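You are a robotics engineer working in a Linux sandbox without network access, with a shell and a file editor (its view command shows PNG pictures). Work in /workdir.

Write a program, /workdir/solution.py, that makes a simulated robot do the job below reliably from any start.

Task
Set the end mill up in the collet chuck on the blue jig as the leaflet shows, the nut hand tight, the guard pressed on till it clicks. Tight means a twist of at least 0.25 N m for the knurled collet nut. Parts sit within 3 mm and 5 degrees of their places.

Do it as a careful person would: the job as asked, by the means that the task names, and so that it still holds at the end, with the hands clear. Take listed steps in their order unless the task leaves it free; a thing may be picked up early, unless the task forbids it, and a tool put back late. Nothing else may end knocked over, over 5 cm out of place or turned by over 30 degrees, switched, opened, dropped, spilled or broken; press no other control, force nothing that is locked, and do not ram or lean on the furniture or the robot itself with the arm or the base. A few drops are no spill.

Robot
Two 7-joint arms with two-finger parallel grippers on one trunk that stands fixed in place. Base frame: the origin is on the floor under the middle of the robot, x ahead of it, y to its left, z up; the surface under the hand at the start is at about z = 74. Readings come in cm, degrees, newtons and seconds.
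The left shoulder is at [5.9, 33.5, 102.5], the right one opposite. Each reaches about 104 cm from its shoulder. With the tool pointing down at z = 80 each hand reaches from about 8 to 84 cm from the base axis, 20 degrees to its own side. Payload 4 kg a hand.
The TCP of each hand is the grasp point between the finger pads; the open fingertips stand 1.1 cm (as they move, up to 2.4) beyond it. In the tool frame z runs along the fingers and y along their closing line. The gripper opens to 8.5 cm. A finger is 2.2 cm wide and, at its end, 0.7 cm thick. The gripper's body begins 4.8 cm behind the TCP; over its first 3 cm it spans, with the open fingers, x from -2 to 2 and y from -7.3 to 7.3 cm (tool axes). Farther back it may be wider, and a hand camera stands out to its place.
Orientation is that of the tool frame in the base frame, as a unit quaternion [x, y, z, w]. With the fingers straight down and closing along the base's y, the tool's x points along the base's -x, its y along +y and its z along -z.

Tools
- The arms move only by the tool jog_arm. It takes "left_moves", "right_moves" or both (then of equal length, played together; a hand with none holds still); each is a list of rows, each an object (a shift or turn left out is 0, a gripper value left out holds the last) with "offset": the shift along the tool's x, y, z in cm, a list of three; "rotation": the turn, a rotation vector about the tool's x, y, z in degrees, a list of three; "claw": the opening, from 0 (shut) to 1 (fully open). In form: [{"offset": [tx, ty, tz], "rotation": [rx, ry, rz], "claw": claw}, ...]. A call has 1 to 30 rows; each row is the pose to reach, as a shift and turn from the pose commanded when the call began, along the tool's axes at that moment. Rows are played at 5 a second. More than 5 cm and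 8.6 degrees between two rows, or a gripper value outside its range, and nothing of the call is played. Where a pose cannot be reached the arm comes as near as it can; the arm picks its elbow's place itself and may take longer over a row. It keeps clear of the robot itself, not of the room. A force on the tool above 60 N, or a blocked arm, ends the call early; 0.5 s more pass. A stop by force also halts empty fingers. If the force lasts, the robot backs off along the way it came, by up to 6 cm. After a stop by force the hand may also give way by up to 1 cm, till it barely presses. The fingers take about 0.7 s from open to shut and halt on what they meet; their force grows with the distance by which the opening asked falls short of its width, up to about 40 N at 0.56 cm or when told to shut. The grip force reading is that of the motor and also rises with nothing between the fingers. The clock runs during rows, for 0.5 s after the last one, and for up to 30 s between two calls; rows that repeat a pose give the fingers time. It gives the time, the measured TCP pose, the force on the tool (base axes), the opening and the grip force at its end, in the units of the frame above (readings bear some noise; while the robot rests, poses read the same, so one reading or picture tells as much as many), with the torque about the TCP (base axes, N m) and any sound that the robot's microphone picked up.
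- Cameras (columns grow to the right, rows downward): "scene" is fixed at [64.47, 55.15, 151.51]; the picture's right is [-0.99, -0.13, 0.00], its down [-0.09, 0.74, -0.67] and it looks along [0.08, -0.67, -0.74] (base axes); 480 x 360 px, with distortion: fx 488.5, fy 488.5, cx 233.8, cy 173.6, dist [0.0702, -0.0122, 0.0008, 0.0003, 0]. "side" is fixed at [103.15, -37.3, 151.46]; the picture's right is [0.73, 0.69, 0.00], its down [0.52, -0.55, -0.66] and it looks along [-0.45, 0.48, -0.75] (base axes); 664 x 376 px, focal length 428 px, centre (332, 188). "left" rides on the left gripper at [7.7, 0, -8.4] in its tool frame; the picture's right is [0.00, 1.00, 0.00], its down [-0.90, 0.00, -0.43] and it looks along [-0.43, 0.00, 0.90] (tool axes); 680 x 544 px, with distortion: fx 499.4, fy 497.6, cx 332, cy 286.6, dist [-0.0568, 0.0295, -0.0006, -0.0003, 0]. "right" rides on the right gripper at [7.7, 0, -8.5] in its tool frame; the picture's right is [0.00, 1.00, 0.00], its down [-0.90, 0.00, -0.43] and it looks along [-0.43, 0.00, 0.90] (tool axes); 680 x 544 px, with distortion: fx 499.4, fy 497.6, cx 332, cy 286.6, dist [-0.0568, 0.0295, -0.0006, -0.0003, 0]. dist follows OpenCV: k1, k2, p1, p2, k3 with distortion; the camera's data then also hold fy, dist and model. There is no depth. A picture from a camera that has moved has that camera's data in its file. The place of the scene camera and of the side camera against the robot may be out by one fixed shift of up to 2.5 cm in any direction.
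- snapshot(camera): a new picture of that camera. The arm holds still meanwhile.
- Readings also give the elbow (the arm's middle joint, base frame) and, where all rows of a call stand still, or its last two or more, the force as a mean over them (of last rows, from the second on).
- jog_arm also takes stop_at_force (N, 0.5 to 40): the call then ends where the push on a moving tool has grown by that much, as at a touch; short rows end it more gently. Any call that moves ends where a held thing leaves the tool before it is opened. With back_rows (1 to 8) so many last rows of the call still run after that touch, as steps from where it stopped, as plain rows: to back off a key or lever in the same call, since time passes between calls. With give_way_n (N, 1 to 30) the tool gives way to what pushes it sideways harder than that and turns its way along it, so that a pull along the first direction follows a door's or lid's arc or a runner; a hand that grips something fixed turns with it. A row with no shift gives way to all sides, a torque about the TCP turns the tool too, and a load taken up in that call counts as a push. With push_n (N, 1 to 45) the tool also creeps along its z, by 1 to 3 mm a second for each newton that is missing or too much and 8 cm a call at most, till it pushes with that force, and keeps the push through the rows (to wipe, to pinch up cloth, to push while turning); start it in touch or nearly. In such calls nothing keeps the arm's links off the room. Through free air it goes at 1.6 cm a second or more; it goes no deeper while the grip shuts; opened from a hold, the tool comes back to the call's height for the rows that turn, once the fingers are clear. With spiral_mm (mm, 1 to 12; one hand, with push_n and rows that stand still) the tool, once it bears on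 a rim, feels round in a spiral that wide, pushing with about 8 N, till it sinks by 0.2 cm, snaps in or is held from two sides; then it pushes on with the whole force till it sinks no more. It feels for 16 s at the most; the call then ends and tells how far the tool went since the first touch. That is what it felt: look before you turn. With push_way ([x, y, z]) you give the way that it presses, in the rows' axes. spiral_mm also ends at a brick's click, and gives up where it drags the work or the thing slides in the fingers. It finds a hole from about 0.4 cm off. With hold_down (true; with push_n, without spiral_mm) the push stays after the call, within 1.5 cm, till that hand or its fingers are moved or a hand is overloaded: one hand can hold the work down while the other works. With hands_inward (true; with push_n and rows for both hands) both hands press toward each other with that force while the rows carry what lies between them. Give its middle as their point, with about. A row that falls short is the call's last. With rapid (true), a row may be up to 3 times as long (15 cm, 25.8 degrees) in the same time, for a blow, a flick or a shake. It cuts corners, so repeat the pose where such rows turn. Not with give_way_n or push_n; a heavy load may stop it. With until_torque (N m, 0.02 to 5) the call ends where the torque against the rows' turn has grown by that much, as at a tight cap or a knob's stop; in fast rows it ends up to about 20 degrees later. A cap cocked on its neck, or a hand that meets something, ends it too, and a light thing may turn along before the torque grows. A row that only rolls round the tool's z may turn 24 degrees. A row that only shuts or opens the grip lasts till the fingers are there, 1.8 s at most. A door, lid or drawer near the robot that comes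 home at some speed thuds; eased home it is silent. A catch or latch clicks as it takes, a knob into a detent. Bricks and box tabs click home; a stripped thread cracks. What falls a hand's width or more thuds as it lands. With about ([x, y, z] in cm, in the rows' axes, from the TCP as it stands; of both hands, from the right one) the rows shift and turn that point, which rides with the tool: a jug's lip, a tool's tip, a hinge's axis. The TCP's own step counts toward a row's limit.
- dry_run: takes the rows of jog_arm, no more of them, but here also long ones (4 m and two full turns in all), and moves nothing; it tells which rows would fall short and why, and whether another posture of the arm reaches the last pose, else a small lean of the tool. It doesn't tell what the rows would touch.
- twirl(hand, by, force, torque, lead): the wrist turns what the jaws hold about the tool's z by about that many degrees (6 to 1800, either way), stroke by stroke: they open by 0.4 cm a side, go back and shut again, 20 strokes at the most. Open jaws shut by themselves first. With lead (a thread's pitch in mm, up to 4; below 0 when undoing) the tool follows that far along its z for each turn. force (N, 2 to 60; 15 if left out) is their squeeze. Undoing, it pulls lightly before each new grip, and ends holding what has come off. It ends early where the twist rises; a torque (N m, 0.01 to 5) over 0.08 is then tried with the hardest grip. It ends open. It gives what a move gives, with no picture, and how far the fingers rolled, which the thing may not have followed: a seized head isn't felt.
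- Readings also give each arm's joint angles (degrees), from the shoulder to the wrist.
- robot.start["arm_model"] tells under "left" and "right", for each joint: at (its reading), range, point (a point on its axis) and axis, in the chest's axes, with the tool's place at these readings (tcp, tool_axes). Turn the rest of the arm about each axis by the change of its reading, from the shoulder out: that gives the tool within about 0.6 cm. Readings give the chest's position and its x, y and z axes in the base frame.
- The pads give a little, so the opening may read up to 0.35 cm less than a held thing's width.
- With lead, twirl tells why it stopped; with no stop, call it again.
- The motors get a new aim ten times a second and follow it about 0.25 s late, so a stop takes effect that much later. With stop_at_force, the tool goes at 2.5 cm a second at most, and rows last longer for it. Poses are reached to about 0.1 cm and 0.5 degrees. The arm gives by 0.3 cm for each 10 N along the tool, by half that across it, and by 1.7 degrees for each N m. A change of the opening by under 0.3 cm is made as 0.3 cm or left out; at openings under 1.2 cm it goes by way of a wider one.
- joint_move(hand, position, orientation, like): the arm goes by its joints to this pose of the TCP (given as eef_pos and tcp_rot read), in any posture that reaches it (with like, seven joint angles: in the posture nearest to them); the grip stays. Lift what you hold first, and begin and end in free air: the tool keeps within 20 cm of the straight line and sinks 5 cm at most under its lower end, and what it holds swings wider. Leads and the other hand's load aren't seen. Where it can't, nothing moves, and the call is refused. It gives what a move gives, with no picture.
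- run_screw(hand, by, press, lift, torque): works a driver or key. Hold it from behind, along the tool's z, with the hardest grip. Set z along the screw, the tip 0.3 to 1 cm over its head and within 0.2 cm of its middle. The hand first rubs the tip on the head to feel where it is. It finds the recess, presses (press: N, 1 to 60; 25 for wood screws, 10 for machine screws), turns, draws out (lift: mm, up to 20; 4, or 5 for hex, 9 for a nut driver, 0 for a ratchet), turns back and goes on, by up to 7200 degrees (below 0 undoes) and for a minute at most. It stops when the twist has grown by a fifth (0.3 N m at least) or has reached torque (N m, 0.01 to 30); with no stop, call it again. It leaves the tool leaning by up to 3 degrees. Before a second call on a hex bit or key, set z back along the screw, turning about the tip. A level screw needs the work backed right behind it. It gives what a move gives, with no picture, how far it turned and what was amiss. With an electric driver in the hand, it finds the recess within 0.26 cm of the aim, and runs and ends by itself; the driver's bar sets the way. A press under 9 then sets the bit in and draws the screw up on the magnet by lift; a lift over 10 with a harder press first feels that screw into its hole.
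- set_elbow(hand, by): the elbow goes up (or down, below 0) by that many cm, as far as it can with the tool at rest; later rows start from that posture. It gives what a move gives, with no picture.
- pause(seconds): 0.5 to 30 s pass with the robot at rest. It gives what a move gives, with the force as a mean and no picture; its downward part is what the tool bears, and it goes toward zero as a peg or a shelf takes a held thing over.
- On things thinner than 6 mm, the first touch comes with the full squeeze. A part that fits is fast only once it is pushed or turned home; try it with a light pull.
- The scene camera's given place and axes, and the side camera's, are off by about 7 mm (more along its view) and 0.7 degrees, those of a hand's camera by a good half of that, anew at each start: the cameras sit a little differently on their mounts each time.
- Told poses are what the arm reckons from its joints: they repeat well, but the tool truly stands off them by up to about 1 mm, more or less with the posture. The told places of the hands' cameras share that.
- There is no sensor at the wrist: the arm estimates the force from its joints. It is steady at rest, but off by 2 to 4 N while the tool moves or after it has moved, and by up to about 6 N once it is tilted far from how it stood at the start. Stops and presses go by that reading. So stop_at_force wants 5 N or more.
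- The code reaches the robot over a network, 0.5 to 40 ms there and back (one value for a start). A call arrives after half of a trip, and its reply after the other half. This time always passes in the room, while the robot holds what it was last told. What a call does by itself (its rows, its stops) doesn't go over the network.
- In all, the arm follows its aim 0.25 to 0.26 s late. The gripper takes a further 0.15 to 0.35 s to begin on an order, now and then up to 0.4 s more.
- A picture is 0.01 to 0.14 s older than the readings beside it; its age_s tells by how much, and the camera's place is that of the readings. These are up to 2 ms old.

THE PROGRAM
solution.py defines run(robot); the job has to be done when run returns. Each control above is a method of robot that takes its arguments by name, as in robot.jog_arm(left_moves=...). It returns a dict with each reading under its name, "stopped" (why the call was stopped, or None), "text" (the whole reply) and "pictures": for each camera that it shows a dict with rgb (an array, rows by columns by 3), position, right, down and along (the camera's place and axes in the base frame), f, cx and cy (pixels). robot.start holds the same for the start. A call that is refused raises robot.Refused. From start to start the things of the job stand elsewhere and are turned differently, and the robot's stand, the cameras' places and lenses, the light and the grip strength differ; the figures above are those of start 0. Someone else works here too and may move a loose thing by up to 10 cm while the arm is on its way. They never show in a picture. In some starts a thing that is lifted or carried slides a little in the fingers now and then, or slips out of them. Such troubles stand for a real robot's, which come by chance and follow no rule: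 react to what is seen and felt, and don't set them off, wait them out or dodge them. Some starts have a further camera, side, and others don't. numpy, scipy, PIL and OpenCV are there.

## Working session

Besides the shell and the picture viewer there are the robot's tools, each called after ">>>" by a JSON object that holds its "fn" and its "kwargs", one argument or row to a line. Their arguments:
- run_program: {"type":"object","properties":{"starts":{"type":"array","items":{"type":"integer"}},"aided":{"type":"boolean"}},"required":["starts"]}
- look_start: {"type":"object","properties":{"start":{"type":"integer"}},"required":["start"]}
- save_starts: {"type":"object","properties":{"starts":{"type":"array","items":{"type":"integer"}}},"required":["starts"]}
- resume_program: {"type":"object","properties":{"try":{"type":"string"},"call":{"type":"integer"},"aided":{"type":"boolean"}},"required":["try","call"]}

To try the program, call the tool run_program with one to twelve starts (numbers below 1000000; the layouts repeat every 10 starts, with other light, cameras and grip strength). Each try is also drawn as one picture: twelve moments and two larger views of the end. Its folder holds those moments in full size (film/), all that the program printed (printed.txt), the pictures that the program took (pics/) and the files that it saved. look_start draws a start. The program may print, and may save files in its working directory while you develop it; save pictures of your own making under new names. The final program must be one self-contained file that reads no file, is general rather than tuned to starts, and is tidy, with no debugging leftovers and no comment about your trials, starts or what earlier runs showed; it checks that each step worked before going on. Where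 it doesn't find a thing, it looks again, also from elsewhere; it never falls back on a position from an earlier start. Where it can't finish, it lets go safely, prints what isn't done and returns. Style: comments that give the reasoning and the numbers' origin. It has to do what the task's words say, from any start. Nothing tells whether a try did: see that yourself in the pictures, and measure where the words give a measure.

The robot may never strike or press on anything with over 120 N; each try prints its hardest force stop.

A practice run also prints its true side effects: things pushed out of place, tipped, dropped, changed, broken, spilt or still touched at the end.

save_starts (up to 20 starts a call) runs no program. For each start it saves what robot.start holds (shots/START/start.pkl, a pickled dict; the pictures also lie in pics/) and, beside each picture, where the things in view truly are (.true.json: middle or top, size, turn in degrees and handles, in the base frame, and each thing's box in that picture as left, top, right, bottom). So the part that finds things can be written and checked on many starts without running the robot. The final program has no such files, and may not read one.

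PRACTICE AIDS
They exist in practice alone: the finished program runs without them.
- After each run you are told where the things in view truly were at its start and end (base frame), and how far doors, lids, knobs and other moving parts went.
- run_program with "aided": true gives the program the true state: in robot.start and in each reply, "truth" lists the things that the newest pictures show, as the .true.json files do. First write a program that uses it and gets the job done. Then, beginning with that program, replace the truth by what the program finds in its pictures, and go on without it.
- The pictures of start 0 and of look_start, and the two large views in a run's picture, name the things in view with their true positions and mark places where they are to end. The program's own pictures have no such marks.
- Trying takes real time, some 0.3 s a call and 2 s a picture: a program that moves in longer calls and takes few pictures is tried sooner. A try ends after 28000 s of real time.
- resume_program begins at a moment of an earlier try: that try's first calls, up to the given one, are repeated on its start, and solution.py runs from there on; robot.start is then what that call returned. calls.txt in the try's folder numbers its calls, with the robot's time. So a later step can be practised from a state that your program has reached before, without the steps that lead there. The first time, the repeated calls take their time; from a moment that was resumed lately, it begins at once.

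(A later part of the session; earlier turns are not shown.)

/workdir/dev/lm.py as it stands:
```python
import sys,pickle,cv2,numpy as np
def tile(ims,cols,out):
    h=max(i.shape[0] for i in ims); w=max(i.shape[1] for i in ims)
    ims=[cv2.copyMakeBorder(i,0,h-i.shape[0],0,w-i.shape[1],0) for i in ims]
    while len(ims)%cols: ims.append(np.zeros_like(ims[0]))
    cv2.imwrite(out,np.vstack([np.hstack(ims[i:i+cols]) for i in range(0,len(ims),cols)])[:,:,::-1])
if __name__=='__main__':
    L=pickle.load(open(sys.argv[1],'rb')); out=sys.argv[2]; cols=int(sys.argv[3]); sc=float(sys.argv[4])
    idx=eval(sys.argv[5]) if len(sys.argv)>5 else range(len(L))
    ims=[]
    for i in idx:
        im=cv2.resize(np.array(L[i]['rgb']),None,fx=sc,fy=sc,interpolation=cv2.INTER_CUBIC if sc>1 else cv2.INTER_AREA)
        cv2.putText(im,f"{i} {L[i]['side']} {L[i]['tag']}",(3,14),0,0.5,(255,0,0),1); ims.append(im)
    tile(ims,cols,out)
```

```bash
cd /workdir && cat src/50_arm.py
```

```text
# --------------------------------------------------------------------------- the arms

OPEN = 8.5


def viewpoint(target, distance, axes):
    """The tool pose with these axes at which the hand's camera looks at target from that distance."""
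    return frame(target - axes @ apply(CAMERA, (0, 0, distance)), axes)


class Arm:
    def __init__(self, rig, side):
        self.rig, self.side = rig, side
        self.outward = 1 if side == "left" else -1      # the sign of y on this arm's side
        self.mount = np.eye(4)                          # how the camera sits off its told place
        model = rig.reading["arm_model"][side]
        points = np.array(model["point"], float)
        self.shoulder = points[1] + rig.reading["chest position"]
        self.limits = np.array(model["range"], float)
        self.signs = np.array([-self.outward, 1, self.outward, 1, self.outward, 1, self.outward])
        self.upper, self.fore, self.hand = np.linalg.norm(
            np.diff([points[1], points[3], points[5], model["tcp"]], axis=0), axis=1)

    def read(self, name):
        return np.array(self.rig.reading[f"{self.side}_{name}"], float)

    @property
    def pose(self):
        return frame(self.read("eef_pos"), Rotation.from_quat(self.read("tcp_rot")).as_matrix())

    @property
    def gap(self):
        return float(self.read("finger_gap"))

    @property
    def body(self):
        return Body(hand_shape(round(self.gap, 2)), self.pose)

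    @property
    def other(self):
        return self.rig.right if self is self.rig.left else self.rig.left

    def posture(self, pose, near=None):
        """Joint angles that reach a tool pose, and how awkward they are (inf: out of reach).

        With all joints at zero the arm points straight up, the tool's x backward, and the axes are
        z y z y z y z; the arms' angles are mirror images. So shoulder and wrist are Euler angles,
        and the elbow is free on a circle about the line between them.
        """
        wrist = pose[:3, 3] - self.hand * pose[:3, 2] - self.shoulder
        span = np.linalg.norm(wrist)
        cosine = (span ** 2 - self.upper ** 2 - self.fore ** 2) / (2 * self.upper * self.fore)
        if abs(cosine) > 0.96:                          # all but stretched, or folded
            return None, np.inf
        bend, way = np.degrees(np.arccos(cosine)), wrist / span
        along = (span ** 2 + self.upper ** 2 - self.fore ** 2) / (2 * span)
        swivel = np.arange(-10, 100, 5.0)               # from elbow on top to elbow out at the side
        top = unit(UP - way[2] * way) * np.sqrt(self.upper ** 2 - along ** 2)
        elbows = along * way + Rotation.from_rotvec(np.outer(-self.outward * swivel, way), degrees=True).apply(top)
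        z, y = unit(elbows), unit(np.cross(elbows, wrist))
        upper = Rotation.from_matrix(np.stack([np.cross(y, z), y, z], -1))
        hand = (upper * Rotation.from_euler("y", bend, degrees=True)).inv() * Rotation.from_matrix(
            pose[:3, :3] * [-1, -1, 1])
        angles = np.c_[upper.as_euler("ZYZ", degrees=True), np.full(len(swivel), bend),
                       hand.as_euler("ZYZ", degrees=True)]
        flipped = angles * [1, 1, 1, 1, 1, -1, 1] + [0, 0, 0, 0, 180, 0, 180]
        angles = wrap(np.vstack([angles, flipped])) * self.signs
        room = np.minimum(angles - self.limits[:, 0], self.limits[:, 1] - angles).min(1)
        sideways = np.tile(self.outward * (elbows[:, 1] + self.shoulder[1]), 2)
        cost = (((np.tile(swivel, 2) - 30) / 30) ** 2 + (angles[:, 4] / 120) ** 2
                + (np.maximum(35 - abs(angles[:, 5]), 0) / 12) ** 2     # a straight wrist jams
                + (np.maximum(30 - room, 0) / 12) ** 2)
        if near is not None:
            cost += (abs(angles - near).max(1) / 100) ** 2
        # A wall stands at the table's end, so the elbows stay as far in as they are at the start.
        cost[(room < 6) | (sideways > 44) | (sideways < 20)] = np.inf
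        return angles[cost.argmin()], cost.min()

    def reached(self, joints):
        """The tool pose at these joint angles, within about a cm."""
        angles = joints * self.signs
        upper = Rotation.from_euler("ZYZ", angles[:3], degrees=True).as_matrix()
        fore = upper @ rotation([0, angles[3], 0])
        hand = fore @ Rotation.from_euler("ZYZ", angles[4:], degrees=True).as_matrix()
        return frame(self.shoulder + self.upper * upper[:, 2] + self.fore * fore[:, 2] + self.hand * hand[:, 2],
                     hand * [-1, -1, 1])

    def route(self, start, goal, skin, obstacles, joints=None):
        """The lowest clear way up from start, across, and down to goal, or None.

        Across is a straight line or, given the joints at the start, an even turn of all joints.
        Gives the two upper corners and the joints at the second.
        """
        for height in np.arange(min(start[2, 3], goal[2, 3]), TABLE + 42, 1.5):
            first, last = (shifted(end, max(height - end[2, 3], 0) * UP) for end in (start, goal))
            (leaving, cost), shares = self.posture(first, joints), np.linspace(0, 1, 15)
            arriving, more = self.posture(last, leaving)
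            if not np.isfinite(more) or not np.isfinite(cost) and height > start[2, 3]:
                continue
            way = [between(first, last, share) for share in shares]
            if joints is not None:
                leaving = leaving if height > start[2, 3] else joints
                straight, way = way, [self.reached(leaving + share * (arriving - leaving)) for share in shares]
                # joint_move refuses ways that sink 5 cm or stray 20 cm.
                if (min(pose[2, 3] for pose in way) < min(first[2, 3], last[2, 3]) - 3.5
                        or max(apart(*pair)[0] for pair in zip(way, straight)) > 17):
                    continue
            if distances(np.vstack([apply(pose, skin) for pose in way]), obstacles).min() > (1.5 if joints is None else 4):
                return first, last, arriving
        return None

    def travel(self, goal, obstacles, load=None):
        """Takes the hand, with a load (a Body in the tool frame), over the obstacles to a pose."""
        skin = hand_shape(round(self.gap, 1)).skin
        if load is not None:
            skin = np.vstack([skin, apply(load.pose, load.shape.skin)])
        distance, angle = apart(self.pose, goal)
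        # Jogs go straight but let the elbow drift, so they serve for carrying and for short ways.
        if angle < (70 if load else 15) and (load or distance < 12):
            route = self.route(self.pose, goal, skin, obstacles)
            if route:
                return all(self.arrive(corner) for corner in (*route[:2], goal))
        hub = np.array([56, 22 * self.outward, TABLE + 34])
        hubs = [frame(hub, tool_axes(-15 * self.outward, 20, under)) for under in (False, True)]
        for stops in ([], hubs[:1], hubs[1:], hubs, hubs[::-1]):
            if self.swings([*stops, goal], skin, obstacles):
                return apart(self.pose, goal)[0] < 0.6
        raise Trouble(f"the {self.side} arm finds no way to {np.round(goal[:3, 3])}")

    def swings(self, stops, skin, obstacles):
        """Goes through the stops by the joints, if there is a clear way through all of them."""
        pose, joints, legs = self.pose, self.read("joint angles"), []
        for stop in stops:
            legs.append(self.route(pose, stop, skin, obstacles, joints))
            if legs[-1] is None:
                return False
            pose, joints = stop, legs[-1][2]
        for stop, (first, last, joints) in zip(stops, legs):
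            if not self.arrive(first):
                break
            try:
                self.rig.call("joint_move", hand=self.side, position=last[:3, 3].tolist(), like=joints.tolist(),
                              orientation=Rotation.from_matrix(last[:3, :3]).as_quat().tolist())
            except self.rig.robot.Refused:
                return False
            if self.rig.reading["stopped"] or not self.arrive(stop):
                break
        return True

    def arrive(self, pose):
        """Goes straight to a pose unless it is there already; tells whether it got there."""
        distance, angle = apart(self.pose, pose)
        return distance < 0.25 and angle < 1.5 or not self.move(pose)["stopped"]

    def play(self, poses, gaps=None, **options):
        """One jog through absolute poses."""
        rows = []
        for pose, gap in zip(poses, gaps or itertools.repeat(None)):
            step = inverse(self.pose) @ pose
            rows.append({"offset": step[:3, 3].tolist(), "rotation": turn_of(step[:3, :3]).tolist()})
            if gap is not None:
                rows[-1]["claw"] = float(np.clip(gap / OPEN, 0, 1))
        return self.rig.call("jog_arm", **{f"{self.side}_moves": rows}, **options)

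    def move(self, pose, step=3.0, gap=None, **options):
        """Goes straight to a pose in rows of step cm; gives the reply of the last call."""
        while True:
            distance, angle = apart(self.pose, pose)
            count = int(max(distance / step, angle / 7)) + 1
            poses = [between(self.pose, pose, (row + 1) / count) for row in range(min(count, 30))]
            reply = self.play(poses, [gap] * len(poses), **options)
            if count <= 30 or reply["stopped"] or apart(self.pose, poses[-1])[0] > 1:
                return reply

    def open(self, gap):
        return self.rig.call("jog_arm", **{f"{self.side}_moves": [{"claw": float(np.clip(gap / OPEN, 0, 1))}] * 3})

    def look(self):
        picture = self.rig.robot.snapshot(camera=self.side)["pictures"][self.side]
        view = View(picture, self.side, [self.body, self.other.body])
        view.pose = view.told @ self.mount
        return view


class Rig:
    """The robot with its latest readings."""

    def __init__(self, robot):
        self.robot, self.reading = robot, robot.start
        self.arms = self.left, self.right = Arm(self, "left"), Arm(self, "right")

    def call(self, name, **arguments):
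        self.reading = getattr(self.robot, name)(**arguments)
        return self.reading
```

```bash
cd /workdir && sed -n 1,420p src/60_job.py
```

```text
# --------------------------------------------------------------------------- the job

# width: what the jaws close on; reach: how far below its top the fingers may come, so that they
# stay clear of its rack and of the chuck; seat: its top when in place, over the jig's foot; into:
# the thing whose top it has to find; rack and slot: where it is kept, and its top's place there.
Part = namedtuple("Part", "name shape least length width reach seat into rack slot")
PARTS = [Part("holder", HOLDER, 0.4, 12.3, 3.0, 2.65, 14.0, "jig", "stand", (0, 0, 14.0)),
         Part("collet", COLLET, 0.45, 3.8, 2.0, 1.55, 15.0, "holder", "block", (-6, 0, 5.2)),
         Part("mill", MILL, 0.24, 8.9, 1.0, 3.75, 20.1, "collet", "block", (0, 0, 9.3)),
         Part("nut", NUT, 0.45, 2.6, 4.2, 2.25, 15.85, "mill", None, None),
         Part("guard", GUARD, 0.42, 3.6, 1.8, 1.9, 20.55, "mill", "block", (6, 0, 5.0))]
FIXTURES = [("jig", JIG, 180), ("stand", STAND, 90), ("block", BLOCK, 180)]     # and the turn after which each looks the same

# Whatever stands on the table, seen or not, is no higher than the holder in its stand.
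CLUTTER = Body(Shape([Box((45, -60, 0), (95, 60, 14))]), frame(TABLE * UP))
# Places to look down on; a picture takes in about 45 x 30 cm of the table.
LOOKOUTS = [(67, 14), (67, -14), (57, 0), (78, 0), (58, 32), (58, -32), (78, 30), (78, -30)]
SEEN = 0.5                      # things score 0.6 to 0.95 where they are, the bare table 0.3 at most
PLAY = 1.8                      # the jaws come down this much wider than the part
# The angle between the fingers and the part's downward axis, whether the camera is on the side of
# its foot, and what that way of holding it counts against a plan. The arms don't reach the jig
# with the fingers straight down; the flat angles are for parts that lie, 135 for one on its head.
STYLES = [(25, False, 0), (18, False, 1), (35, False, 2), (65, False, 0), (65, True, 2), (78, False, 0),
          (78, True, 2), (90, False, 1), (90, True, 3), (102, False, 5), (135, False, 0), (135, True, 0)]


def note(*words):
    pass


def pads(part):
    """The middle of the pads' ends in the tool frame, when they hold the part."""
    return UP * (finger_reach(part.width) - 1.07)


def grip_on(part, heading, tilt, under=False):
    """The tool pose, in the part's frame, that has its axis through the middle of the pads."""
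    axes = tool_axes(heading, tilt, under)
    depth = part.reach - abs(axes[2]) @ (1.1, 0, 1.07) if tilt < 120 else part.length / 2
    return frame(-depth * UP - axes @ pads(part), axes)


class Job:
    def __init__(self, robot):
        self.rig = Rig(robot)
        self.things = {}                # bodies by name, where they were last seen
        self.racked = {part.name for part in PARTS if part.rack}
        self.placed = []                # names of the parts that sit in the chuck
        self.last_seen = {}             # poses by name: where to look first for what has gone missing
        self.load = None                # the arm that holds a part, the part, and the tool pose that took it

    def others(self, *names):
        return [body for name, body in self.things.items() if name not in names]

    def forget(self, name):
        if name in self.things:
            self.last_seen[name] = self.things.pop(name).pose

    # ----------------------------------------------------------------------- getting about

    def go(self, arm, pose, load=None):
        """Travels to a pose over all that is on the table; an idle other hand makes room."""
        distance, angle = apart(arm.pose, pose)
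        if distance < 0.3 and angle < 1.5:
            return
        busy = self.load is not None and self.load[0] is arm.other
        if not busy and distances(apply(pose, arm.body.shape.skin), [arm.other.body]).min() < 4:
            self.park(arm.other)
        if not arm.travel(pose, [CLUTTER, arm.other.body] + [self.things[name] for name in self.placed], load):
            raise Trouble(f"the {arm.side} arm was stopped on its way")

    def park(self, arm):
        self.go(arm, frame((58, 27 * arm.outward, TABLE + 28), tool_axes(-10 * arm.outward, 25)))

    def look_from(self, arm, pose):
        self.go(arm, pose)
        if arm.gap < OPEN - 0.3:
            arm.open(OPEN)
        return arm.look()

    def post(self, arm):
        """The pose from which a hand watches the chuck from its side, almost level and across the other's view."""
        return viewpoint(self.things["jig"].pose[:3, 3] + 17 * UP, 25, tool_axes(-80 * arm.outward, 50, True))

    # ----------------------------------------------------------------------- finding

    def survey(self, place):
        """Looks straight down on a place of the table; gives the view."""
        arm = self.rig.left if place[1] > 0 else self.rig.right
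        view = self.look_from(arm, viewpoint(np.r_[place, TABLE], 37, tool_axes(-10 * arm.outward, 28)))
        self.take_stock(view)
        return view

    def take_stock(self, view):
        """Notes the racks that show in a view, and the jig if it is not known yet."""
        for name, shape, period in FIXTURES["jig" in self.things:]:
            for pose, score in sweep(view, shape, frame(TABLE * UP), period, self.others(name, *self.stock(name)), 3)[:1]:
                note(name, "surveyed", score, pose)
                # Nobody moves a rack by over 10 cm; what looks like it farther off is something else.
                if score > SEEN + 0.1 and (name not in self.things or apart(pose, self.things[name].pose)[0] < 13):
                    self.set_fixture(name, Body(shape, self.right_way_round(view, pose) if name == "block" else pose))

    def right_way_round(self, view, block):
        """The block looks the same from both ends: it lies as it last did or, when first seen, with the orange guard at its end."""
        ways = [block, turned(block, 180 * UP, block[:3, 3])]
        if "block" in self.last_seen:
            return min(ways, key=lambda way: apart(way, self.last_seen["block"])[1])
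        ends = [view.project(apply(way, (6, 0, 4.5))) for way in ways]
        redness = [np.divide(*cv2.getRectSubPix(view.rgb, (9, 9), (end.real, end.imag)).mean((0, 1))[:2]) for end in ends]
        return ways[int(np.argmax(redness))]

    def stock(self, rack):
        return [part.name for part in PARTS if part.rack == rack and part.name in self.racked]

    def set_fixture(self, name, body):
        """Notes where the jig or a rack stands; the parts in a rack go with it."""
        for part in PARTS:
            if part.rack == name and part.name in self.racked:
                axes = self.things[part.name].pose[:3, :3] if part.name in self.things else np.eye(3)
                self.things[part.name] = Body(part.shape, frame(apply(body.pose, part.slot), axes))
        self.things[name], self.last_seen[name] = body, body.pose

    def get_bearings(self):
        """Finds the jig, and measures it and the hands' cameras against each other."""
        for number, place in enumerate(LOOKOUTS):
            self.survey(place)
            if number > 0 and "jig" in self.things:
                break
        else:
            raise Trouble("the jig is not to be seen")
        jig, views = self.things["jig"].pose, []
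        for arm in self.rig.arms:
            # Near and far, steep and flat, and with the camera both ways up, so that its errors show.
            for distance, heading, tilt, under in ((20, 30, 25, False), (26, 0, 45, False), (24, 85, 25, True)):
                axes = tool_axes(-heading * arm.outward, tilt, under)
                views.append(self.look_from(arm, viewpoint(jig[:3, 3] + 7 * UP, distance, axes)))
            views.append(self.look_from(arm, self.post(arm)))
        jig, mounts = calibrate(views, jig)
        fits = [scores([view], Body(JIG, jig), [])[0] for view in views]
        note("calibrated", np.array(fits), jig, *[np.r_[m[:3, 3], turn_of(m[:3, :3])] for m in mounts.values()])
        if np.median(fits) < 0.6:
            del self.things["jig"]
            raise Trouble("the cameras do not agree on where the jig is")
        self.things["jig"] = Body(JIG, jig)
        for arm in self.rig.arms:
            arm.mount = mounts[arm.side]

    def fit(self, views, part, pose, reach, rise=(0, 0)):
        """The part's best fit within reach of a pose sideways and within rise (lowest, highest) of its height."""
        others = self.others(part.name)
        middle = apply(pose, part.shape.middle)
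        shifts = grid((level(0), reach, 0.1), (level(90), reach, 0.1), (UP, (rise[1] - rise[0]) / 2, 0.1))
        pose, _ = search(views, part.shape, [pose], shifts + np.mean(rise) * UP, others)
        if part.name == "holder":
            pose, _ = search(views, HOLDER, [pose @ frame(axes=rotation(spin * UP)) for spin in steps(90, 3)], grid(), others)
        lean = 0.3 if len(views) == 1 else 2        # one view tells little of height and lean
        return refine(views, Body(part.shape, pose), others, [0.2, 0.2, lean / 8, lean, lean, 3], frame(middle))

    def measure(self, view, part, reach):
        """Measures the part anew in a close view, by way of its rack if it is in one."""
        name = part.rack if part.name in self.racked else part.name
        if name == part.rack:
            pose, score = fit_on_table([view], self.things[name], self.others(name), reach)
        else:
            pose, score = self.fit([view], part, self.things[name].pose, reach)
        note(name, "measured", score, pose)
        if score < SEEN:
            for gone in [name] + self.stock(name):
                self.forget(gone)
            raise Trouble(f"the {name} is no longer where it was")
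        if name == part.rack:
            self.set_fixture(name, Body(self.things[name].shape, pose))
            pose, score = self.fit([view], part, self.things[part.name].pose, 0.1)
            note(part.name, "measured", score, pose)
        self.things[part.name] = Body(part.shape, pose)

    def locate(self, part):
        """Looks for the part, first where it went missing and then all over the table."""
        first = [np.clip(self.last_seen[part.name][:2, 3], (56, -40), (78, 40))] if part.name in self.last_seen else []
        for place in first + LOOKOUTS:
            view = self.survey(place)
            if part.name not in self.racked:
                for pose, score in sweep(view, part.shape, frame((TABLE + part.length) * UP), 1, self.others(), 3)[:1]:
                    note(part.name, "surveyed", score, pose)
                    if score > SEEN:
                        self.things[part.name] = Body(part.shape, pose)
            if part.name in self.things:
                return
        raise Trouble(f"the {part.name} is not to be seen")

    # ----------------------------------------------------------------------- picking

    def seat(self, part):
        """The part's pose in the chuck: at its height over the jig, and centred on what it sits in."""
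        jig = self.things["jig"].pose
        centre = self.things["holder" if part.name == "nut" else part.into].pose[:2, 3]
        return frame(np.r_[centre, jig[2, 3] + part.seat], jig[:3, :3])

    def plan(self, part):
        """The easiest way to take the part and set it in: the arm, the tool pose at the part, the part's pose after."""
        pose, seat, others = self.things[part.name].pose, self.seat(part), self.others(part.name)
        shut, skin = hand_shape(part.width).skin, hand_shape(part.width + PLAY).skin

        def awkwardness(arm, tool, watched):
            """Hard postures and little room on the way down to a tool pose."""
            cost = arm.posture(tool)[1]
            if np.isfinite(cost):
                cost += arm.posture(shifted(tool, 10 * UP))[1]
                points = np.vstack([apply(shifted(tool, rise * UP), skin) for rise in (0, 2, 4, 8)])
                rooms = [distances(points, [body]).min() for body in others] + [points[:, 2].min() - TABLE + 2]
                if watched:
                    rooms.append(distances(points, [Body(hand_shape(OPEN), self.post(arm.other))]).min() - 4)
                cost += sum(2 / room if room > 0.1 else np.inf for room in rooms)
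            return cost

        @functools.lru_cache(maxsize=None)
        def at_seat(arm, heading, tilt, under):
            tool = shifted(seat, 0.7 * UP) @ grip_on(part, heading, tilt, under)
            return awkwardness(arm, tool, True) + (wrap(heading + 25 * arm.outward) / 40) ** 2

        plans = []
        lowest = heading_of(-pose[2, :3]) if abs(pose[2, 2]) < 0.99 else 0      # the side it lies on
        for arm, (tilt, under, cost), turn in itertools.product(self.rig.arms, STYLES, range(0, 360, 10)):
            grip = pose @ grip_on(part, lowest + turn, tilt, under)
            if arm.outward * pose[1, 3] < -12 or grip[2, 2] > -0.67 or abs(grip[2, 1]) > 0.15:
                continue                # too far across, the hand too flat, or the jaws not level
            short = max(TABLE + 0.15 - apply(grip, shut)[:, 2].min(), 0)     # the table keeps the fingers this much higher
            grip = shifted(grip, short * UP)
            cost += awkwardness(arm, grip, False) + (short / 0.3) ** 2 + max(-arm.outward * pose[1, 3], 0)
            if not np.isfinite(cost):
                continue
            if tilt > 120:              # on its head: it is laid on its side, to be taken afresh
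                lying = turned(pose, 90 * unit(np.cross(UP, -grip[:3, 2])) * -1, apply(pose, part.shape.middle))
                plans.append((cost + awkwardness(arm, lying @ inverse(pose) @ grip, False), arm, grip, lying))
                continue
            # The holder's slots have to face the keys; failing that it is stood on them and taken afresh.
            spins = [(spin - lowest, 30 * (part.name == "holder")) for spin in range(0, 360, 10)]
            for spin, extra in spins + [(90, 0), (270, 0)] * (part.name == "holder"):
                extra += at_seat(arm, round(lowest + turn + spin) % 360, tilt, under)
                plans.append((cost + extra, arm, grip, seat @ frame(axes=rotation(spin * UP))))
        cost, *plan = min(plans, key=lambda plan: plan[0], default=[np.inf])
        if not np.isfinite(cost):
            raise Trouble(f"there is no room to take the {part.name}")
        note("plan", cost, plan[0].side, heading_of(plan[1][:3, 2]), plan[1], "then", heading_of((plan[2] @ inverse(pose) @ plan[1])[:3, 2]))
        return plan

    def pick(self, part):
        """Takes the part; gives the arm, the part's pose in its tool frame and the pose that it is bound for."""
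        arm, grip, _ = self.plan(part)
        self.go(arm.other, self.post(arm.other))
        view = self.look_from(arm, shifted(grip, 12 * UP))
        self.take_stock(view)
        self.measure(view, part, 1.5)
        arm, grip, goal = self.plan(part)
        held = inverse(grip) @ self.things[part.name].pose
        arm.open(part.width + PLAY)
        self.go(arm, shifted(grip, (part.reach + 2) * UP))
        before = self.things[part.name].pose
        self.measure(arm.look(), part, 0.4)         # someone may have moved it meanwhile
        grip = shifted(grip, (self.things[part.name].pose - before)[:3, 3] * (1, 1, 0))
        arm.move(shifted(grip, (part.reach + 1) * UP))
        arm.move(grip, step=0.4, stop_at_force=8)
        if apart(arm.pose, grip)[0] > 0.5:
            self.forget(part.name)
            raise Trouble(f"the hand touched something on its way to the {part.name}")
        arm.open(0)
        note(part.name, "gap", arm.gap)
        self.forget(part.name)
        self.racked.discard(part.name)
        if abs(arm.gap - part.width) > 0.35:
            raise Trouble(f"the jaws missed the {part.name}")
        self.load = arm, part, arm.pose
        return arm, held, goal

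    def check_hold(self):
        arm, part, _ = self.load
        if arm.gap < part.width - 0.45:
            self.load, self.last_seen[part.name] = None, arm.pose
            raise Trouble(f"the {part.name} slipped out of the fingers")

    def let_go(self):
        arm, part, _ = self.load
        arm.open(part.width + PLAY)
        self.load, self.last_seen[part.name] = None, arm.pose

    # ----------------------------------------------------------------------- placing

    def chuck_views(self, arm, hiding):
        """Both hands' views of the chuck, each set right by the jig in it."""
        return [register(each.look(), self.things["jig"], self.others("jig") + hiding) for each in (arm, arm.other)]

    def sight(self, arm, part, held):
        """Measures how the part lies in the fingers, where it may have slid or swung."""
        views = self.chuck_views(arm, [Body(part.shape, arm.pose @ held)])
        tool = views[0].hands[0].pose
        # The flat jaws keep its axis in the plane between them.
        held = turned(held, swing_to(held[:3, 2], held[:3, 2] * (1, 0, 1)), pads(part))
        pose = tool @ shifted(held, (0, -held[1, 3], 0))
        across, axis = np.cross(tool[:3, 1], pose[:3, 2]), pose[:3, 2]
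        about = frame(apply(tool, pads(part)), np.column_stack([across, tool[:3, 1], axis]))
        for swing, slide in ((12, 1.2), (45, 2.4)):
            poses = [turned(pose, turn * tool[:3, 1], about[:3, 3]) for turn in steps(swing, 1.5)]
            found, _ = search(views, part.shape, poses, grid((axis, slide, 0.1), (across, slide / 2, 0.1)), self.others())
            found, score = refine(views, Body(part.shape, found), self.others(), [0.3, 0.04, 0.3, 0.3, 3, 3], about)
            note(part.name, "held", score, found, apply(found, -part.length * UP), "expected", apply(pose, -part.length * UP))
            if score > 0.4:
                return inverse(arm.pose) @ found
        raise Trouble(f"the {part.name} is not to be made out in the fingers")

    def insert(self, arm, part, held, seat):
        """Carries the part over the chuck, lines it up by sight and lowers it in."""
        mouth = self.things[part.into].pose[:3, 3] + 9.8 * UP * (part.into == "jig")     # the jig's keys are its top
        hover = frame(mouth + (part.length + 2) * UP, seat[:3, :3])
        # The collet goes in deeper than the fingers can follow; it drops the rest.
        end = shifted(seat, (0.7 if part.name == "collet" else -0.1) * UP)
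        way = [frame(np.r_[mouth[:2], height], seat[:3, :3]) for height in (hover[2, 3] - 1, max(mouth[2] - 0.5, end[2, 3]))]
        self.go(arm, hover @ inverse(held), Body(part.shape, held))
        self.go(arm.other, self.post(arm.other))
        for _ in range(7):
            self.check_hold()
            held = self.sight(arm, part, held)
            distance, angle = apart(arm.pose @ held, hover)
            if distance < 0.4 and angle < 2:
                for pose in way + [end]:
                    if apart(arm.pose @ held, pose)[0] > 0.2 and arm.move(pose @ inverse(held), 0.25, stop_at_force=8)["stopped"]:
                        break
                self.check_hold()
                note(part.name, "lowered", arm.pose @ held, "to go", (arm.pose @ held - end)[:3, 3], arm.read("ft_force"))
                if (arm.pose @ held)[2, 3] < end[2, 3] + (1.1 if part.name == "holder" else 0.45):
                    return self.let_go()
            arm.move(hover @ inverse(held), 1.5)
        raise Trouble(f"the {part.name} does not go in")

    def inspect(self, arm, part, sunk=0.0):
        """Looks at the part in the chuck from two sides and notes it as placed if it sits right."""
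        seat = shifted(self.seat(part), -sunk * UP)
        self.go(arm, viewpoint(seat[:3, 3] - UP, 21, tool_axes(-15 * arm.outward, 55)))
        self.go(arm.other, self.post(arm.other))
        arm.open(OPEN)
        views = self.chuck_views(arm, [Body(part.shape, seat)])
        pose, score = self.fit(views, part, seat, 0.3, (-0.6, 3))
        off = pose[:3, 3] - seat[:3, 3]
        note(part.name, "inspected", score, pose, off)
        if score < part.least:
            raise Trouble(f"the {part.name} is not in the chuck")
        self.things[part.name] = Body(part.shape, pose)
        if abs(off[2]) > 0.3 or pose[2, 2] < np.cos(np.radians(4)):
            raise Trouble(f"the {part.name} does not sit right")
        if part.name not in self.placed:
            self.placed.append(part.name)

    def tighten(self, arm, nut):
        """Screws the nut down in quarter turns about its own axis, till it resists."""
        seat, first = shifted(self.seat(nut), -0.3 * UP), 45 - 30 * arm.outward
        wide = nut.width + 1.4

        def grip(heading, sink=0.0):
            return shifted(frame(seat[:3, 3]) @ grip_on(nut, heading, 28), -sink * UP)

        self.go(arm, shifted(grip(first - 45), 9 * UP))
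        arm.open(wide)
        if arm.move(grip(first - 45), 0.5, stop_at_force=8)["stopped"]:
            raise Trouble("the hand touched something on its way to the nut")
        stops = 0
        for stroke in range(26):
            now = heading_of(arm.pose[:3, 2])
            back = [grip(heading) for heading in np.linspace(now, first, int(abs(first - now) / 8) + 2)]
            arm.play(back[1:] + [back[-1]] * 4, [wide] * (len(back) - 1) + [0] * 4)
            rest = arm.read("moment")[2]
            reply = arm.play([grip(first - 6 * row, 0.002 * row) for row in range(1, 16)], until_torque=0.45)
            twist, gap = arm.read("moment")[2], arm.gap
            arm.open(wide)
            note("stroke", stroke, bool(reply["stopped"]), heading_of(arm.pose[:3, 2]), rest, twist, arm.read("moment")[2], gap, arm.read("ft_force"))
            stops = stops + 1 if reply["stopped"] else 0
            if stops == 2:
                break
        self.inspect(arm, nut, 0.45)
        self.inspect(arm, PARTS[2])

    def press(self, arm, guard):
        """Presses on the guard with the shut fingertips till it clicks."""
        top, axes = self.things["guard"].pose[:3, 3], tool_axes(-25 * arm.outward, 25)
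        touch = frame(top - axes @ (-0.8, 0, finger_reach(0)), axes)        # the tips' lower edge on its middle
        self.go(arm, shifted(touch, 3 * UP))
        arm.open(0)
        arm.move(shifted(touch, 0.6 * UP))
        for force in (18, 28):
            reply = arm.move(shifted(touch, -1.5 * UP), 0.15, stop_at_force=force)
            note("guard", "pressed", arm.pose[:3, 3] - touch[:3, 3], arm.read("ft_force"))
            arm.move(shifted(touch, 0.6 * UP))
            if "snap" in reply["text"]:
                break
        self.inspect(arm, guard)

    def install(self, part):
        if part.name not in self.things:
            self.locate(part)
        arm, held, goal = self.pick(part)
        self.insert(arm, part, held, goal)
        self.inspect(arm, part)
        if part.name == "nut":
            self.tighten(arm, part)
        if part.name == "guard":
            self.press(arm, part)


def run(robot):
    job = Job(robot)
    try:
        job.get_bearings()
        for part in PARTS:
            job.install(part)
        for arm in job.rig.arms:
            job.park(arm)
    except Trouble as trouble:
        print(trouble)
```

```bash
cd /workdir && cat dev/hook.py dev/dv.py dev/rl.py dev/x_drop1.py dev/x_under.py; cat /tmp/l1.py; cat /tmp/j.py; ls runs; cat py
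```

```text
# ---- development hook (not part of the final program)
import pickle, traceback
np.set_printoptions(suppress=True, precision=2, linewidth=200)
class Tap:
    def __init__(s, robot):
        s._r = robot; s.Refused = robot.Refused; s.start = robot.start; s.log = [('start', {}, robot.start)]; s.truth = {}; s.states = {}
        s._t(robot.start)
    def _t(s, rep):
        T = rep.get('truth')
        if T:
            for t in (T['things'] if isinstance(T, dict) else T): s.truth[t['name'].split()[-1]] = t
    def __getattr__(s, name):
        def f(**kw):
            try: rep = getattr(s._r, name)(**kw)
            except s.Refused as e:
                s.log.append((name, kw, {'refused': str(e)})); print('   >> REFUSED', name, e); raise
            s.log.append((name, kw, rep)); s._t(rep); s.states[len(s.log)-1] = state()
            extra = [l.split('; the commanded')[0] for l in rep['text'].split('\n') if l and not l.startswith(('left_', 'right_', 'time_s', 'chest', 'left joints', 'right joints', 'stops so far'))]
            if extra and name != 'snapshot': print('   >>', len(s.log) - 1, extra)
            return rep
        return f
    def save(s):
        out = []
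        for n, kw, rep in s.log:
            rep = dict(rep)
            if n == 'snapshot' or n == 'start':
                rep['pictures'] = {k: dict(v, rgb=cv2.imencode('.png', np.asarray(v['rgb']))[1]) for k, v in rep['pictures'].items()}
            out.append((n, kw, rep))
        pickle.dump(out, open('log.pkl', 'wb')); pickle.dump(s.states, open('states.pkl', 'wb'))
import time as _time
_t0 = _time.time()
def note(*w):
    def f(x):
        if isinstance(x, np.ndarray) and x.shape == (4, 4):
            return f"@{x[:3,3]} yaw {heading_of(x[:3,0]):.1f} axis {np.degrees(x[:2,2]).round(1) if x[2,2] > .9 else x[:3,2]}"
        return f"{x:.2f}" if isinstance(x, (float, np.floating)) else str(x)
    T = [TAP.truth[k] for k in w[:2] if isinstance(k, str) and k in TAP.truth]
    print(f"[{len(TAP.log)-1} {_time.time()-_t0:.0f}s]", *map(f, w), *[f"  T {t['centre']} {t['yaw']} {t['tilt']} {t['foot_top_z']}" for t in T], flush=True)
JOB = None
_init = Job.__init__
def _new(self, robot):
    global JOB
    _init(self, robot); JOB = self
    if globals().get('RESUME'): restore(self, *RESUME)
Job.__init__ = _new
def state():
    if JOB is None: return None
    d = {k: (v.copy() if hasattr(v, 'copy') else v) for k, v in JOB.__dict__.items() if k not in ('rig', 'things', 'load') and not callable(v)}
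    return d, {k: b.pose for k, b in JOB.things.items()}, [a.mount for a in JOB.rig.arms]
def restore(job, n, call):
    import glob
    d, things, mounts = pickle.load(open(glob.glob(f'/workdir/runs/{n:03d}_*')[0] + '/states.pkl', 'rb'))[call]
    job.__dict__.update(d); job.things = {k: Body(globals()[k.upper()], p) for k, p in things.items()}
    for a, m in zip(job.rig.arms, mounts): a.mount = m
_run = run
def run(robot):
    global TAP
    if 'arm_model' not in robot.start: robot.start['arm_model'] = pickle.load(open('/workdir/shots/0/start.pkl', 'rb'))['arm_model']
    TAP = Tap(robot)
    if 'left_eef_pos' not in robot.start: TAP.start = dict(robot.pause(seconds=0.5), arm_model=robot.start['arm_model'])
    try: _run(TAP)
    finally: TAP.save()
"""offline views + overlays"""
from rl import *
from lib import *
import lib,time
class FA:
    def __init__(s,side): s.side=side; s.mount=np.eye(4)
ARMS={'left':FA('left'),'right':FA('right')}
def hands(r): return [Body(hand_shape(round(r[s+'_finger_gap'],2)),frame(r[s+'_eef_pos'],Rotation.from_quat(r[s+'_tcp_rot']).as_matrix())) for s in('left','right')]
def mk(L,i):
    side=L[i][1]['camera']; v=View(pic(L,i),side,hands(reading(L,i))[::1 if side=='left' else -1]); v.pose=v.told@ARMS[v.side].mount; v.i=i; return v
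def overlay(v,bodies,others=(),size=None,sc=3,mid=None,text=''):
    P=[v.outline(b,[o for o in list(others)+list(bodies) if o is not b]) for b in bodies]
    px=np.concatenate([v.project(p[0]) for p in P]); nm=np.concatenate([p[1] for p in P]); ag=v.agreement(px,nm)
    if mid is None: mid=(px.real.min()+px.real.max())/2+1j*(px.imag.min()+px.imag.max())/2 if len(px) else 340+270j
    if size is None: size=max(np.ptp(px.real),np.ptp(px.imag))+30 if len(px) else 400; sc=480/size
    W=int(size*sc); M=np.array([[sc,0,W/2-sc*mid.real],[0,sc,W/2-sc*mid.imag]])
    im=cv2.warpAffine(v.rgb,M,(W,W),flags=cv2.INTER_CUBIC); im=np.clip(255*(np.maximum(im,0)/255)**.75,0,255).astype(np.uint8)
    for p,a in zip(px,ag):
        q=M@[p.real,p.imag,1]; cv2.circle(im,(int(q[0]*16),int(q[1]*16)),16,(0,255,0) if a>.4 else (255,0,0),-1,cv2.LINE_AA,4)
    if getattr(v,'pose')[2,1]>0.3: im=im[::-1,::-1].copy()
    cv2.putText(im,f"{getattr(v,'i','')} {text}",(3,14),0,0.5,(255,255,0),1); return im
def showmount():
    for a in ARMS.values(): print(a.side,a.mount[:3,3],turn_of(a.mount[:3,:3]))

def cal(L,idx):
    for a in ARMS.values(): a.mount=np.eye(4)
    V=[mk(L,i) for i in idx]; jig,m=calibrate(V,frame((73.3,2.2,74)))
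    for k in m: ARMS[k].mount=m[k]
    print('jig',jig[:3,3],heading_of(jig[:3,0]),np.array([scores([v],Body(JIG,jig),[])[0] for v in V]),np.array([scores([v],Body(v.hands[0].shape,shifted(v.hands[0].pose,v.pose[:3,3]-(v.told@m[v.side])[:3,3])),[])[0] for v in V])); showmount(); return jig
def calc(n,idx=None):
    import os
    L=loadlog(n); f=f'/tmp/cal{n}.pkl'
    if idx is not None or not os.path.exists(f):
        jig=cal(L,idx); pickle.dump((jig,{k:a.mount for k,a in ARMS.items()}),open(f,'wb'))
    jig,m=pickle.load(open(f,'rb'))
    for k in m: ARMS[k].mount=m[k]
    return L,jig
"""replay-log helpers"""
import sys,pickle,glob; sys.path[:0]=['/workdir','/workdir/dev']
import numpy as np, cv2
from lm import tile
np.set_printoptions(suppress=True,precision=2,linewidth=200)
def path(n): return glob.glob(f'/workdir/runs/{int(n):03d}_*')[0] if str(n).isdigit() else n
def loadlog(n):
    L=pickle.load(open(path(n)+'/log.pkl','rb'))
    for name,kw,rep in L:
        for v in rep.get('pictures',{}).values():
            if v['rgb'].ndim<3: v['rgb']=cv2.imdecode(v['rgb'],1)
    return L
def pic(L,i): return next(iter(L[i][2]['pictures'].values()))
def reading(L,i):
    while 'left_eef_pos' not in L[i][2]: i-=1
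    return L[i][2]
def truth(L,i): return {t['name'].split()[-1]:t for t in L[i][2].get('truth',[])}
if __name__=='__main__':
    L=loadlog(sys.argv[1]); idx=eval(sys.argv[4]) if len(sys.argv)>4 else range(len(L)); sc=float(sys.argv[3]); ims=[]
    for i in idx:
        if i>=len(L) or L[i][0]!='snapshot': continue
        im=cv2.resize(pic(L,i)['rgb'],None,fx=sc,fy=sc,interpolation=cv2.INTER_CUBIC if sc>1 else cv2.INTER_AREA)
        cv2.putText(im,f"{i} {L[i][1]['camera']}",(3,14),0,0.5,(255,0,0),1); ims.append(im)
    tile(ims,int(sys.argv[2]),'/tmp/a.png')

def run(robot):
    job = Job(robot); job.get_bearings()
    job.seat = lambda part: job.things['jig'].pose @ frame(part.seat*UP)
    spots = dict(holder=(60,14),collet=(60,-20),mill=(58,-30),nut=(60,-4),guard=(76,-30))
    for part in PARTS:
      try:
        if part.name not in job.things: job.locate(part)
        arm, held, goal = job.pick(part)
        p = arm.pose @ held
        ax = rotation([0,50,0]) @ p[:3,:3] if part.name == 'nut' else p[:3,:3]
        if part.name == 'nut': ax = rotation(-40*arm.pose[:3,1]) @ p[:3,:3]
        job.go(arm, frame((*spots[part.name], TABLE+16+part.length), ax) @ inverse(held), Body(part.shape, held))
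        arm.play([shifted(arm.pose, k*np.array([0.3,0.8,0])) for k in range(1,6)], [0,0,5.5,5.5,5.5]); job.load = None
        robot.pause(seconds=2)
        v = job.survey(np.array(spots[part.name],float)); note(part.name, 'dropped')
        t = TAP.truth[part.name]; c = np.array(t['centre'])
        arm = job.rig.left if c[1] > 0 else job.rig.right
        job.look_from(arm, viewpoint(c, 27, tool_axes(-10*arm.outward, 25))); note(part.name, 'top')
        for h in (-20, 40, 100):
            try: job.look_from(arm, viewpoint(c, 29, tool_axes(-h*arm.outward, 20, True))); note(part.name, 'oblique', h)
            except Trouble as e: print(e)
      except Trouble as e: print(e)

def run(robot):
    job = Job(robot); job.get_bearings()
    job.seat = lambda part: job.things['jig'].pose @ frame(part.seat*UP)
    for part, spot in ((PARTS[1], (64, -1)), (PARTS[4], (59, 1)), (PARTS[2], (54.5, 3))):
      try:
        arm, held, goal = job.pick(part)
        tool = frame((*spot, 80), tool_axes(90, 40, True) if 0 else tool_axes(90, -40))
        low = min(apply(tool, hand_shape(part.width).skin)[:, 2].min(), apply(tool @ held, part.shape.skin)[:, 2].min())
        tool = shifted(tool, (TABLE + 0.3 - low) * UP); print('part', (tool @ held)[:3, 2:].T, arm.posture(tool)[1])
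        if not np.isfinite(arm.posture(tool)[1]):
            tool = frame(tool[:3, 3], tool_axes(-90, -40)); print('other way', (tool @ held)[:3, 2:].T, arm.posture(tool)[1])
        job.go(arm, shifted(tool, 3*UP), Body(part.shape, held)); arm.move(tool, .4, stop_at_force=8); job.let_go(); arm.move(shifted(tool, 8*UP))
        v = job.survey(np.array([60., -3])); note(part.name, 'dropped')
        c = np.array(TAP.truth[part.name]['centre'])
        for a in job.rig.arms:
            for d, t in ((29, 20), (21, 10)):
                job.look_from(a, viewpoint(c, d, tool_axes(-85*a.outward, t, True))); note(part.name, 'oblique', a.side)
      except Trouble as e: print(e); return
from dv import *
ims=[]
cases=[(19,0,(54,64,68)),(19,1,(90,100,104)),(19,2,(123,133,137)),(19,3,(163,173,178)),(21,1,(60,71,77)),(21,4,(101,112,118)),(21,4,(101,104,109)),(21,2,(143,154,160))]
for n,k,idx in cases:
    L,jig=calc(n); part=PARTS[k]; V=[mk(L,i) for i in idx]; t=time.time()
    st=pickle.load(open(path(n)+'/states.pkl','rb'))[idx[0]][1] if n>19 else dict(jig=jig,stand=frame((74.9,21.15,74),rotation([0,0,29.1])),block=frame((69.25,-17.6,73.95),rotation([0,0,-82.8])))
    O=[Body(getattr(lib,kk.upper()),p) for kk,p in st.items() if kk!=part.name]
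    c=np.array(truth(L,idx[0])[part.name]['centre']); print(n,part.name,c,truth(L,idx[0])[part.name]['tilt'])
    C=find_standing(V[:2],part.shape,c[:2]+(3,-2),O); print('  t',round(time.time()-t,1))
    C+=[p for p,s in sweep(V[0],part.shape,resting(part.shape,76 if k==0 else 90),360 if k==0 else 180,O,3)]; print('  t',round(time.time()-t,1))
    F=[pin_down(V[:2],part.shape,p,O) for p in C]; print('  t',round(time.time()-t,1))
    for p,s in F: print('   ',apply(p,part.shape.middle),p[:3,2],round(s,2))
    p,s=max(F,key=lambda f:f[1])
    G=[refine(V,Body(part.shape,q),O,[.2,.2,.2,3,3,3],frame(apply(q,part.shape.middle))) for q in (p,flipped(part.shape,p))]
    for p,s in G: print('   =>',apply(p,part.shape.middle),p[:3,2],round(s,2),round(flutes(V,p),1) if k==2 else '')
    p,s=max(G,key=lambda f:f[1])
    ims+=[overlay(v,[Body(part.shape,p)],O)[::1,::1] for v in V]
tile([cv2.resize(i,(320,320)) for i in ims],6,'/tmp/a.png')
from dv import *
import sys
L=loadlog(sys.argv[1]); t=0
for i,(n,kw,r) in enumerate(L):
    if n=='joint_move' and 'time_s' in r:
        s=kw['hand']; R=Rotation.from_quat(kw['orientation']).as_matrix()
        print(i,s,f"{r['time_s']-t:.1f}",np.round(kw['position']),'h',round(heading_of(R[:,2])),'t',round(np.degrees(np.arccos(-R[2,2]))),'U' if R[2,0]<0 else 'T',np.round(r[s+'_joint angles']).astype(int),np.round(kw['like']).astype(int))
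    t=r.get('time_s',t)
print(L[0][2]['arm_model']['left']['range'])
002_start0
003_start0
004_start0
005_start0
006_start0
006_start4
007_start0
008_start10
009_start10
010_start10
011_start10
012_start10
013_start0
014_start0
015_start4
016_start10
017_start10
018_start10
019_start10
020_start10
021_start10
#!/bin/bash
cd /workdir; PYTHONPATH=$PYTHONPATH:/workdir/dev:/workdir OMP_NUM_THREADS=1 OPENBLAS_NUM_THREADS=1 exec python3 "$@"
```

View /workdir/start0/pics/000_scene.png

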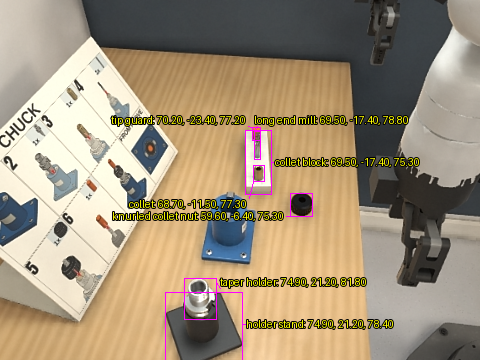

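```bash
cd /workdir && ./py dev/rl.py 19 2 1 '[90,100]' && cp /tmp/a.png /tmp/a1.png && ./py dev/rl.py 21 2 1 '[60,71]' && python3 -c "
import cv2,numpy as np
cv2.imwrite('/tmp/a.png',np.vstack([cv2.imread('/tmp/a1.png'),cv2.imread('/tmp/a.png')]))"
```

```text
(no output)
```

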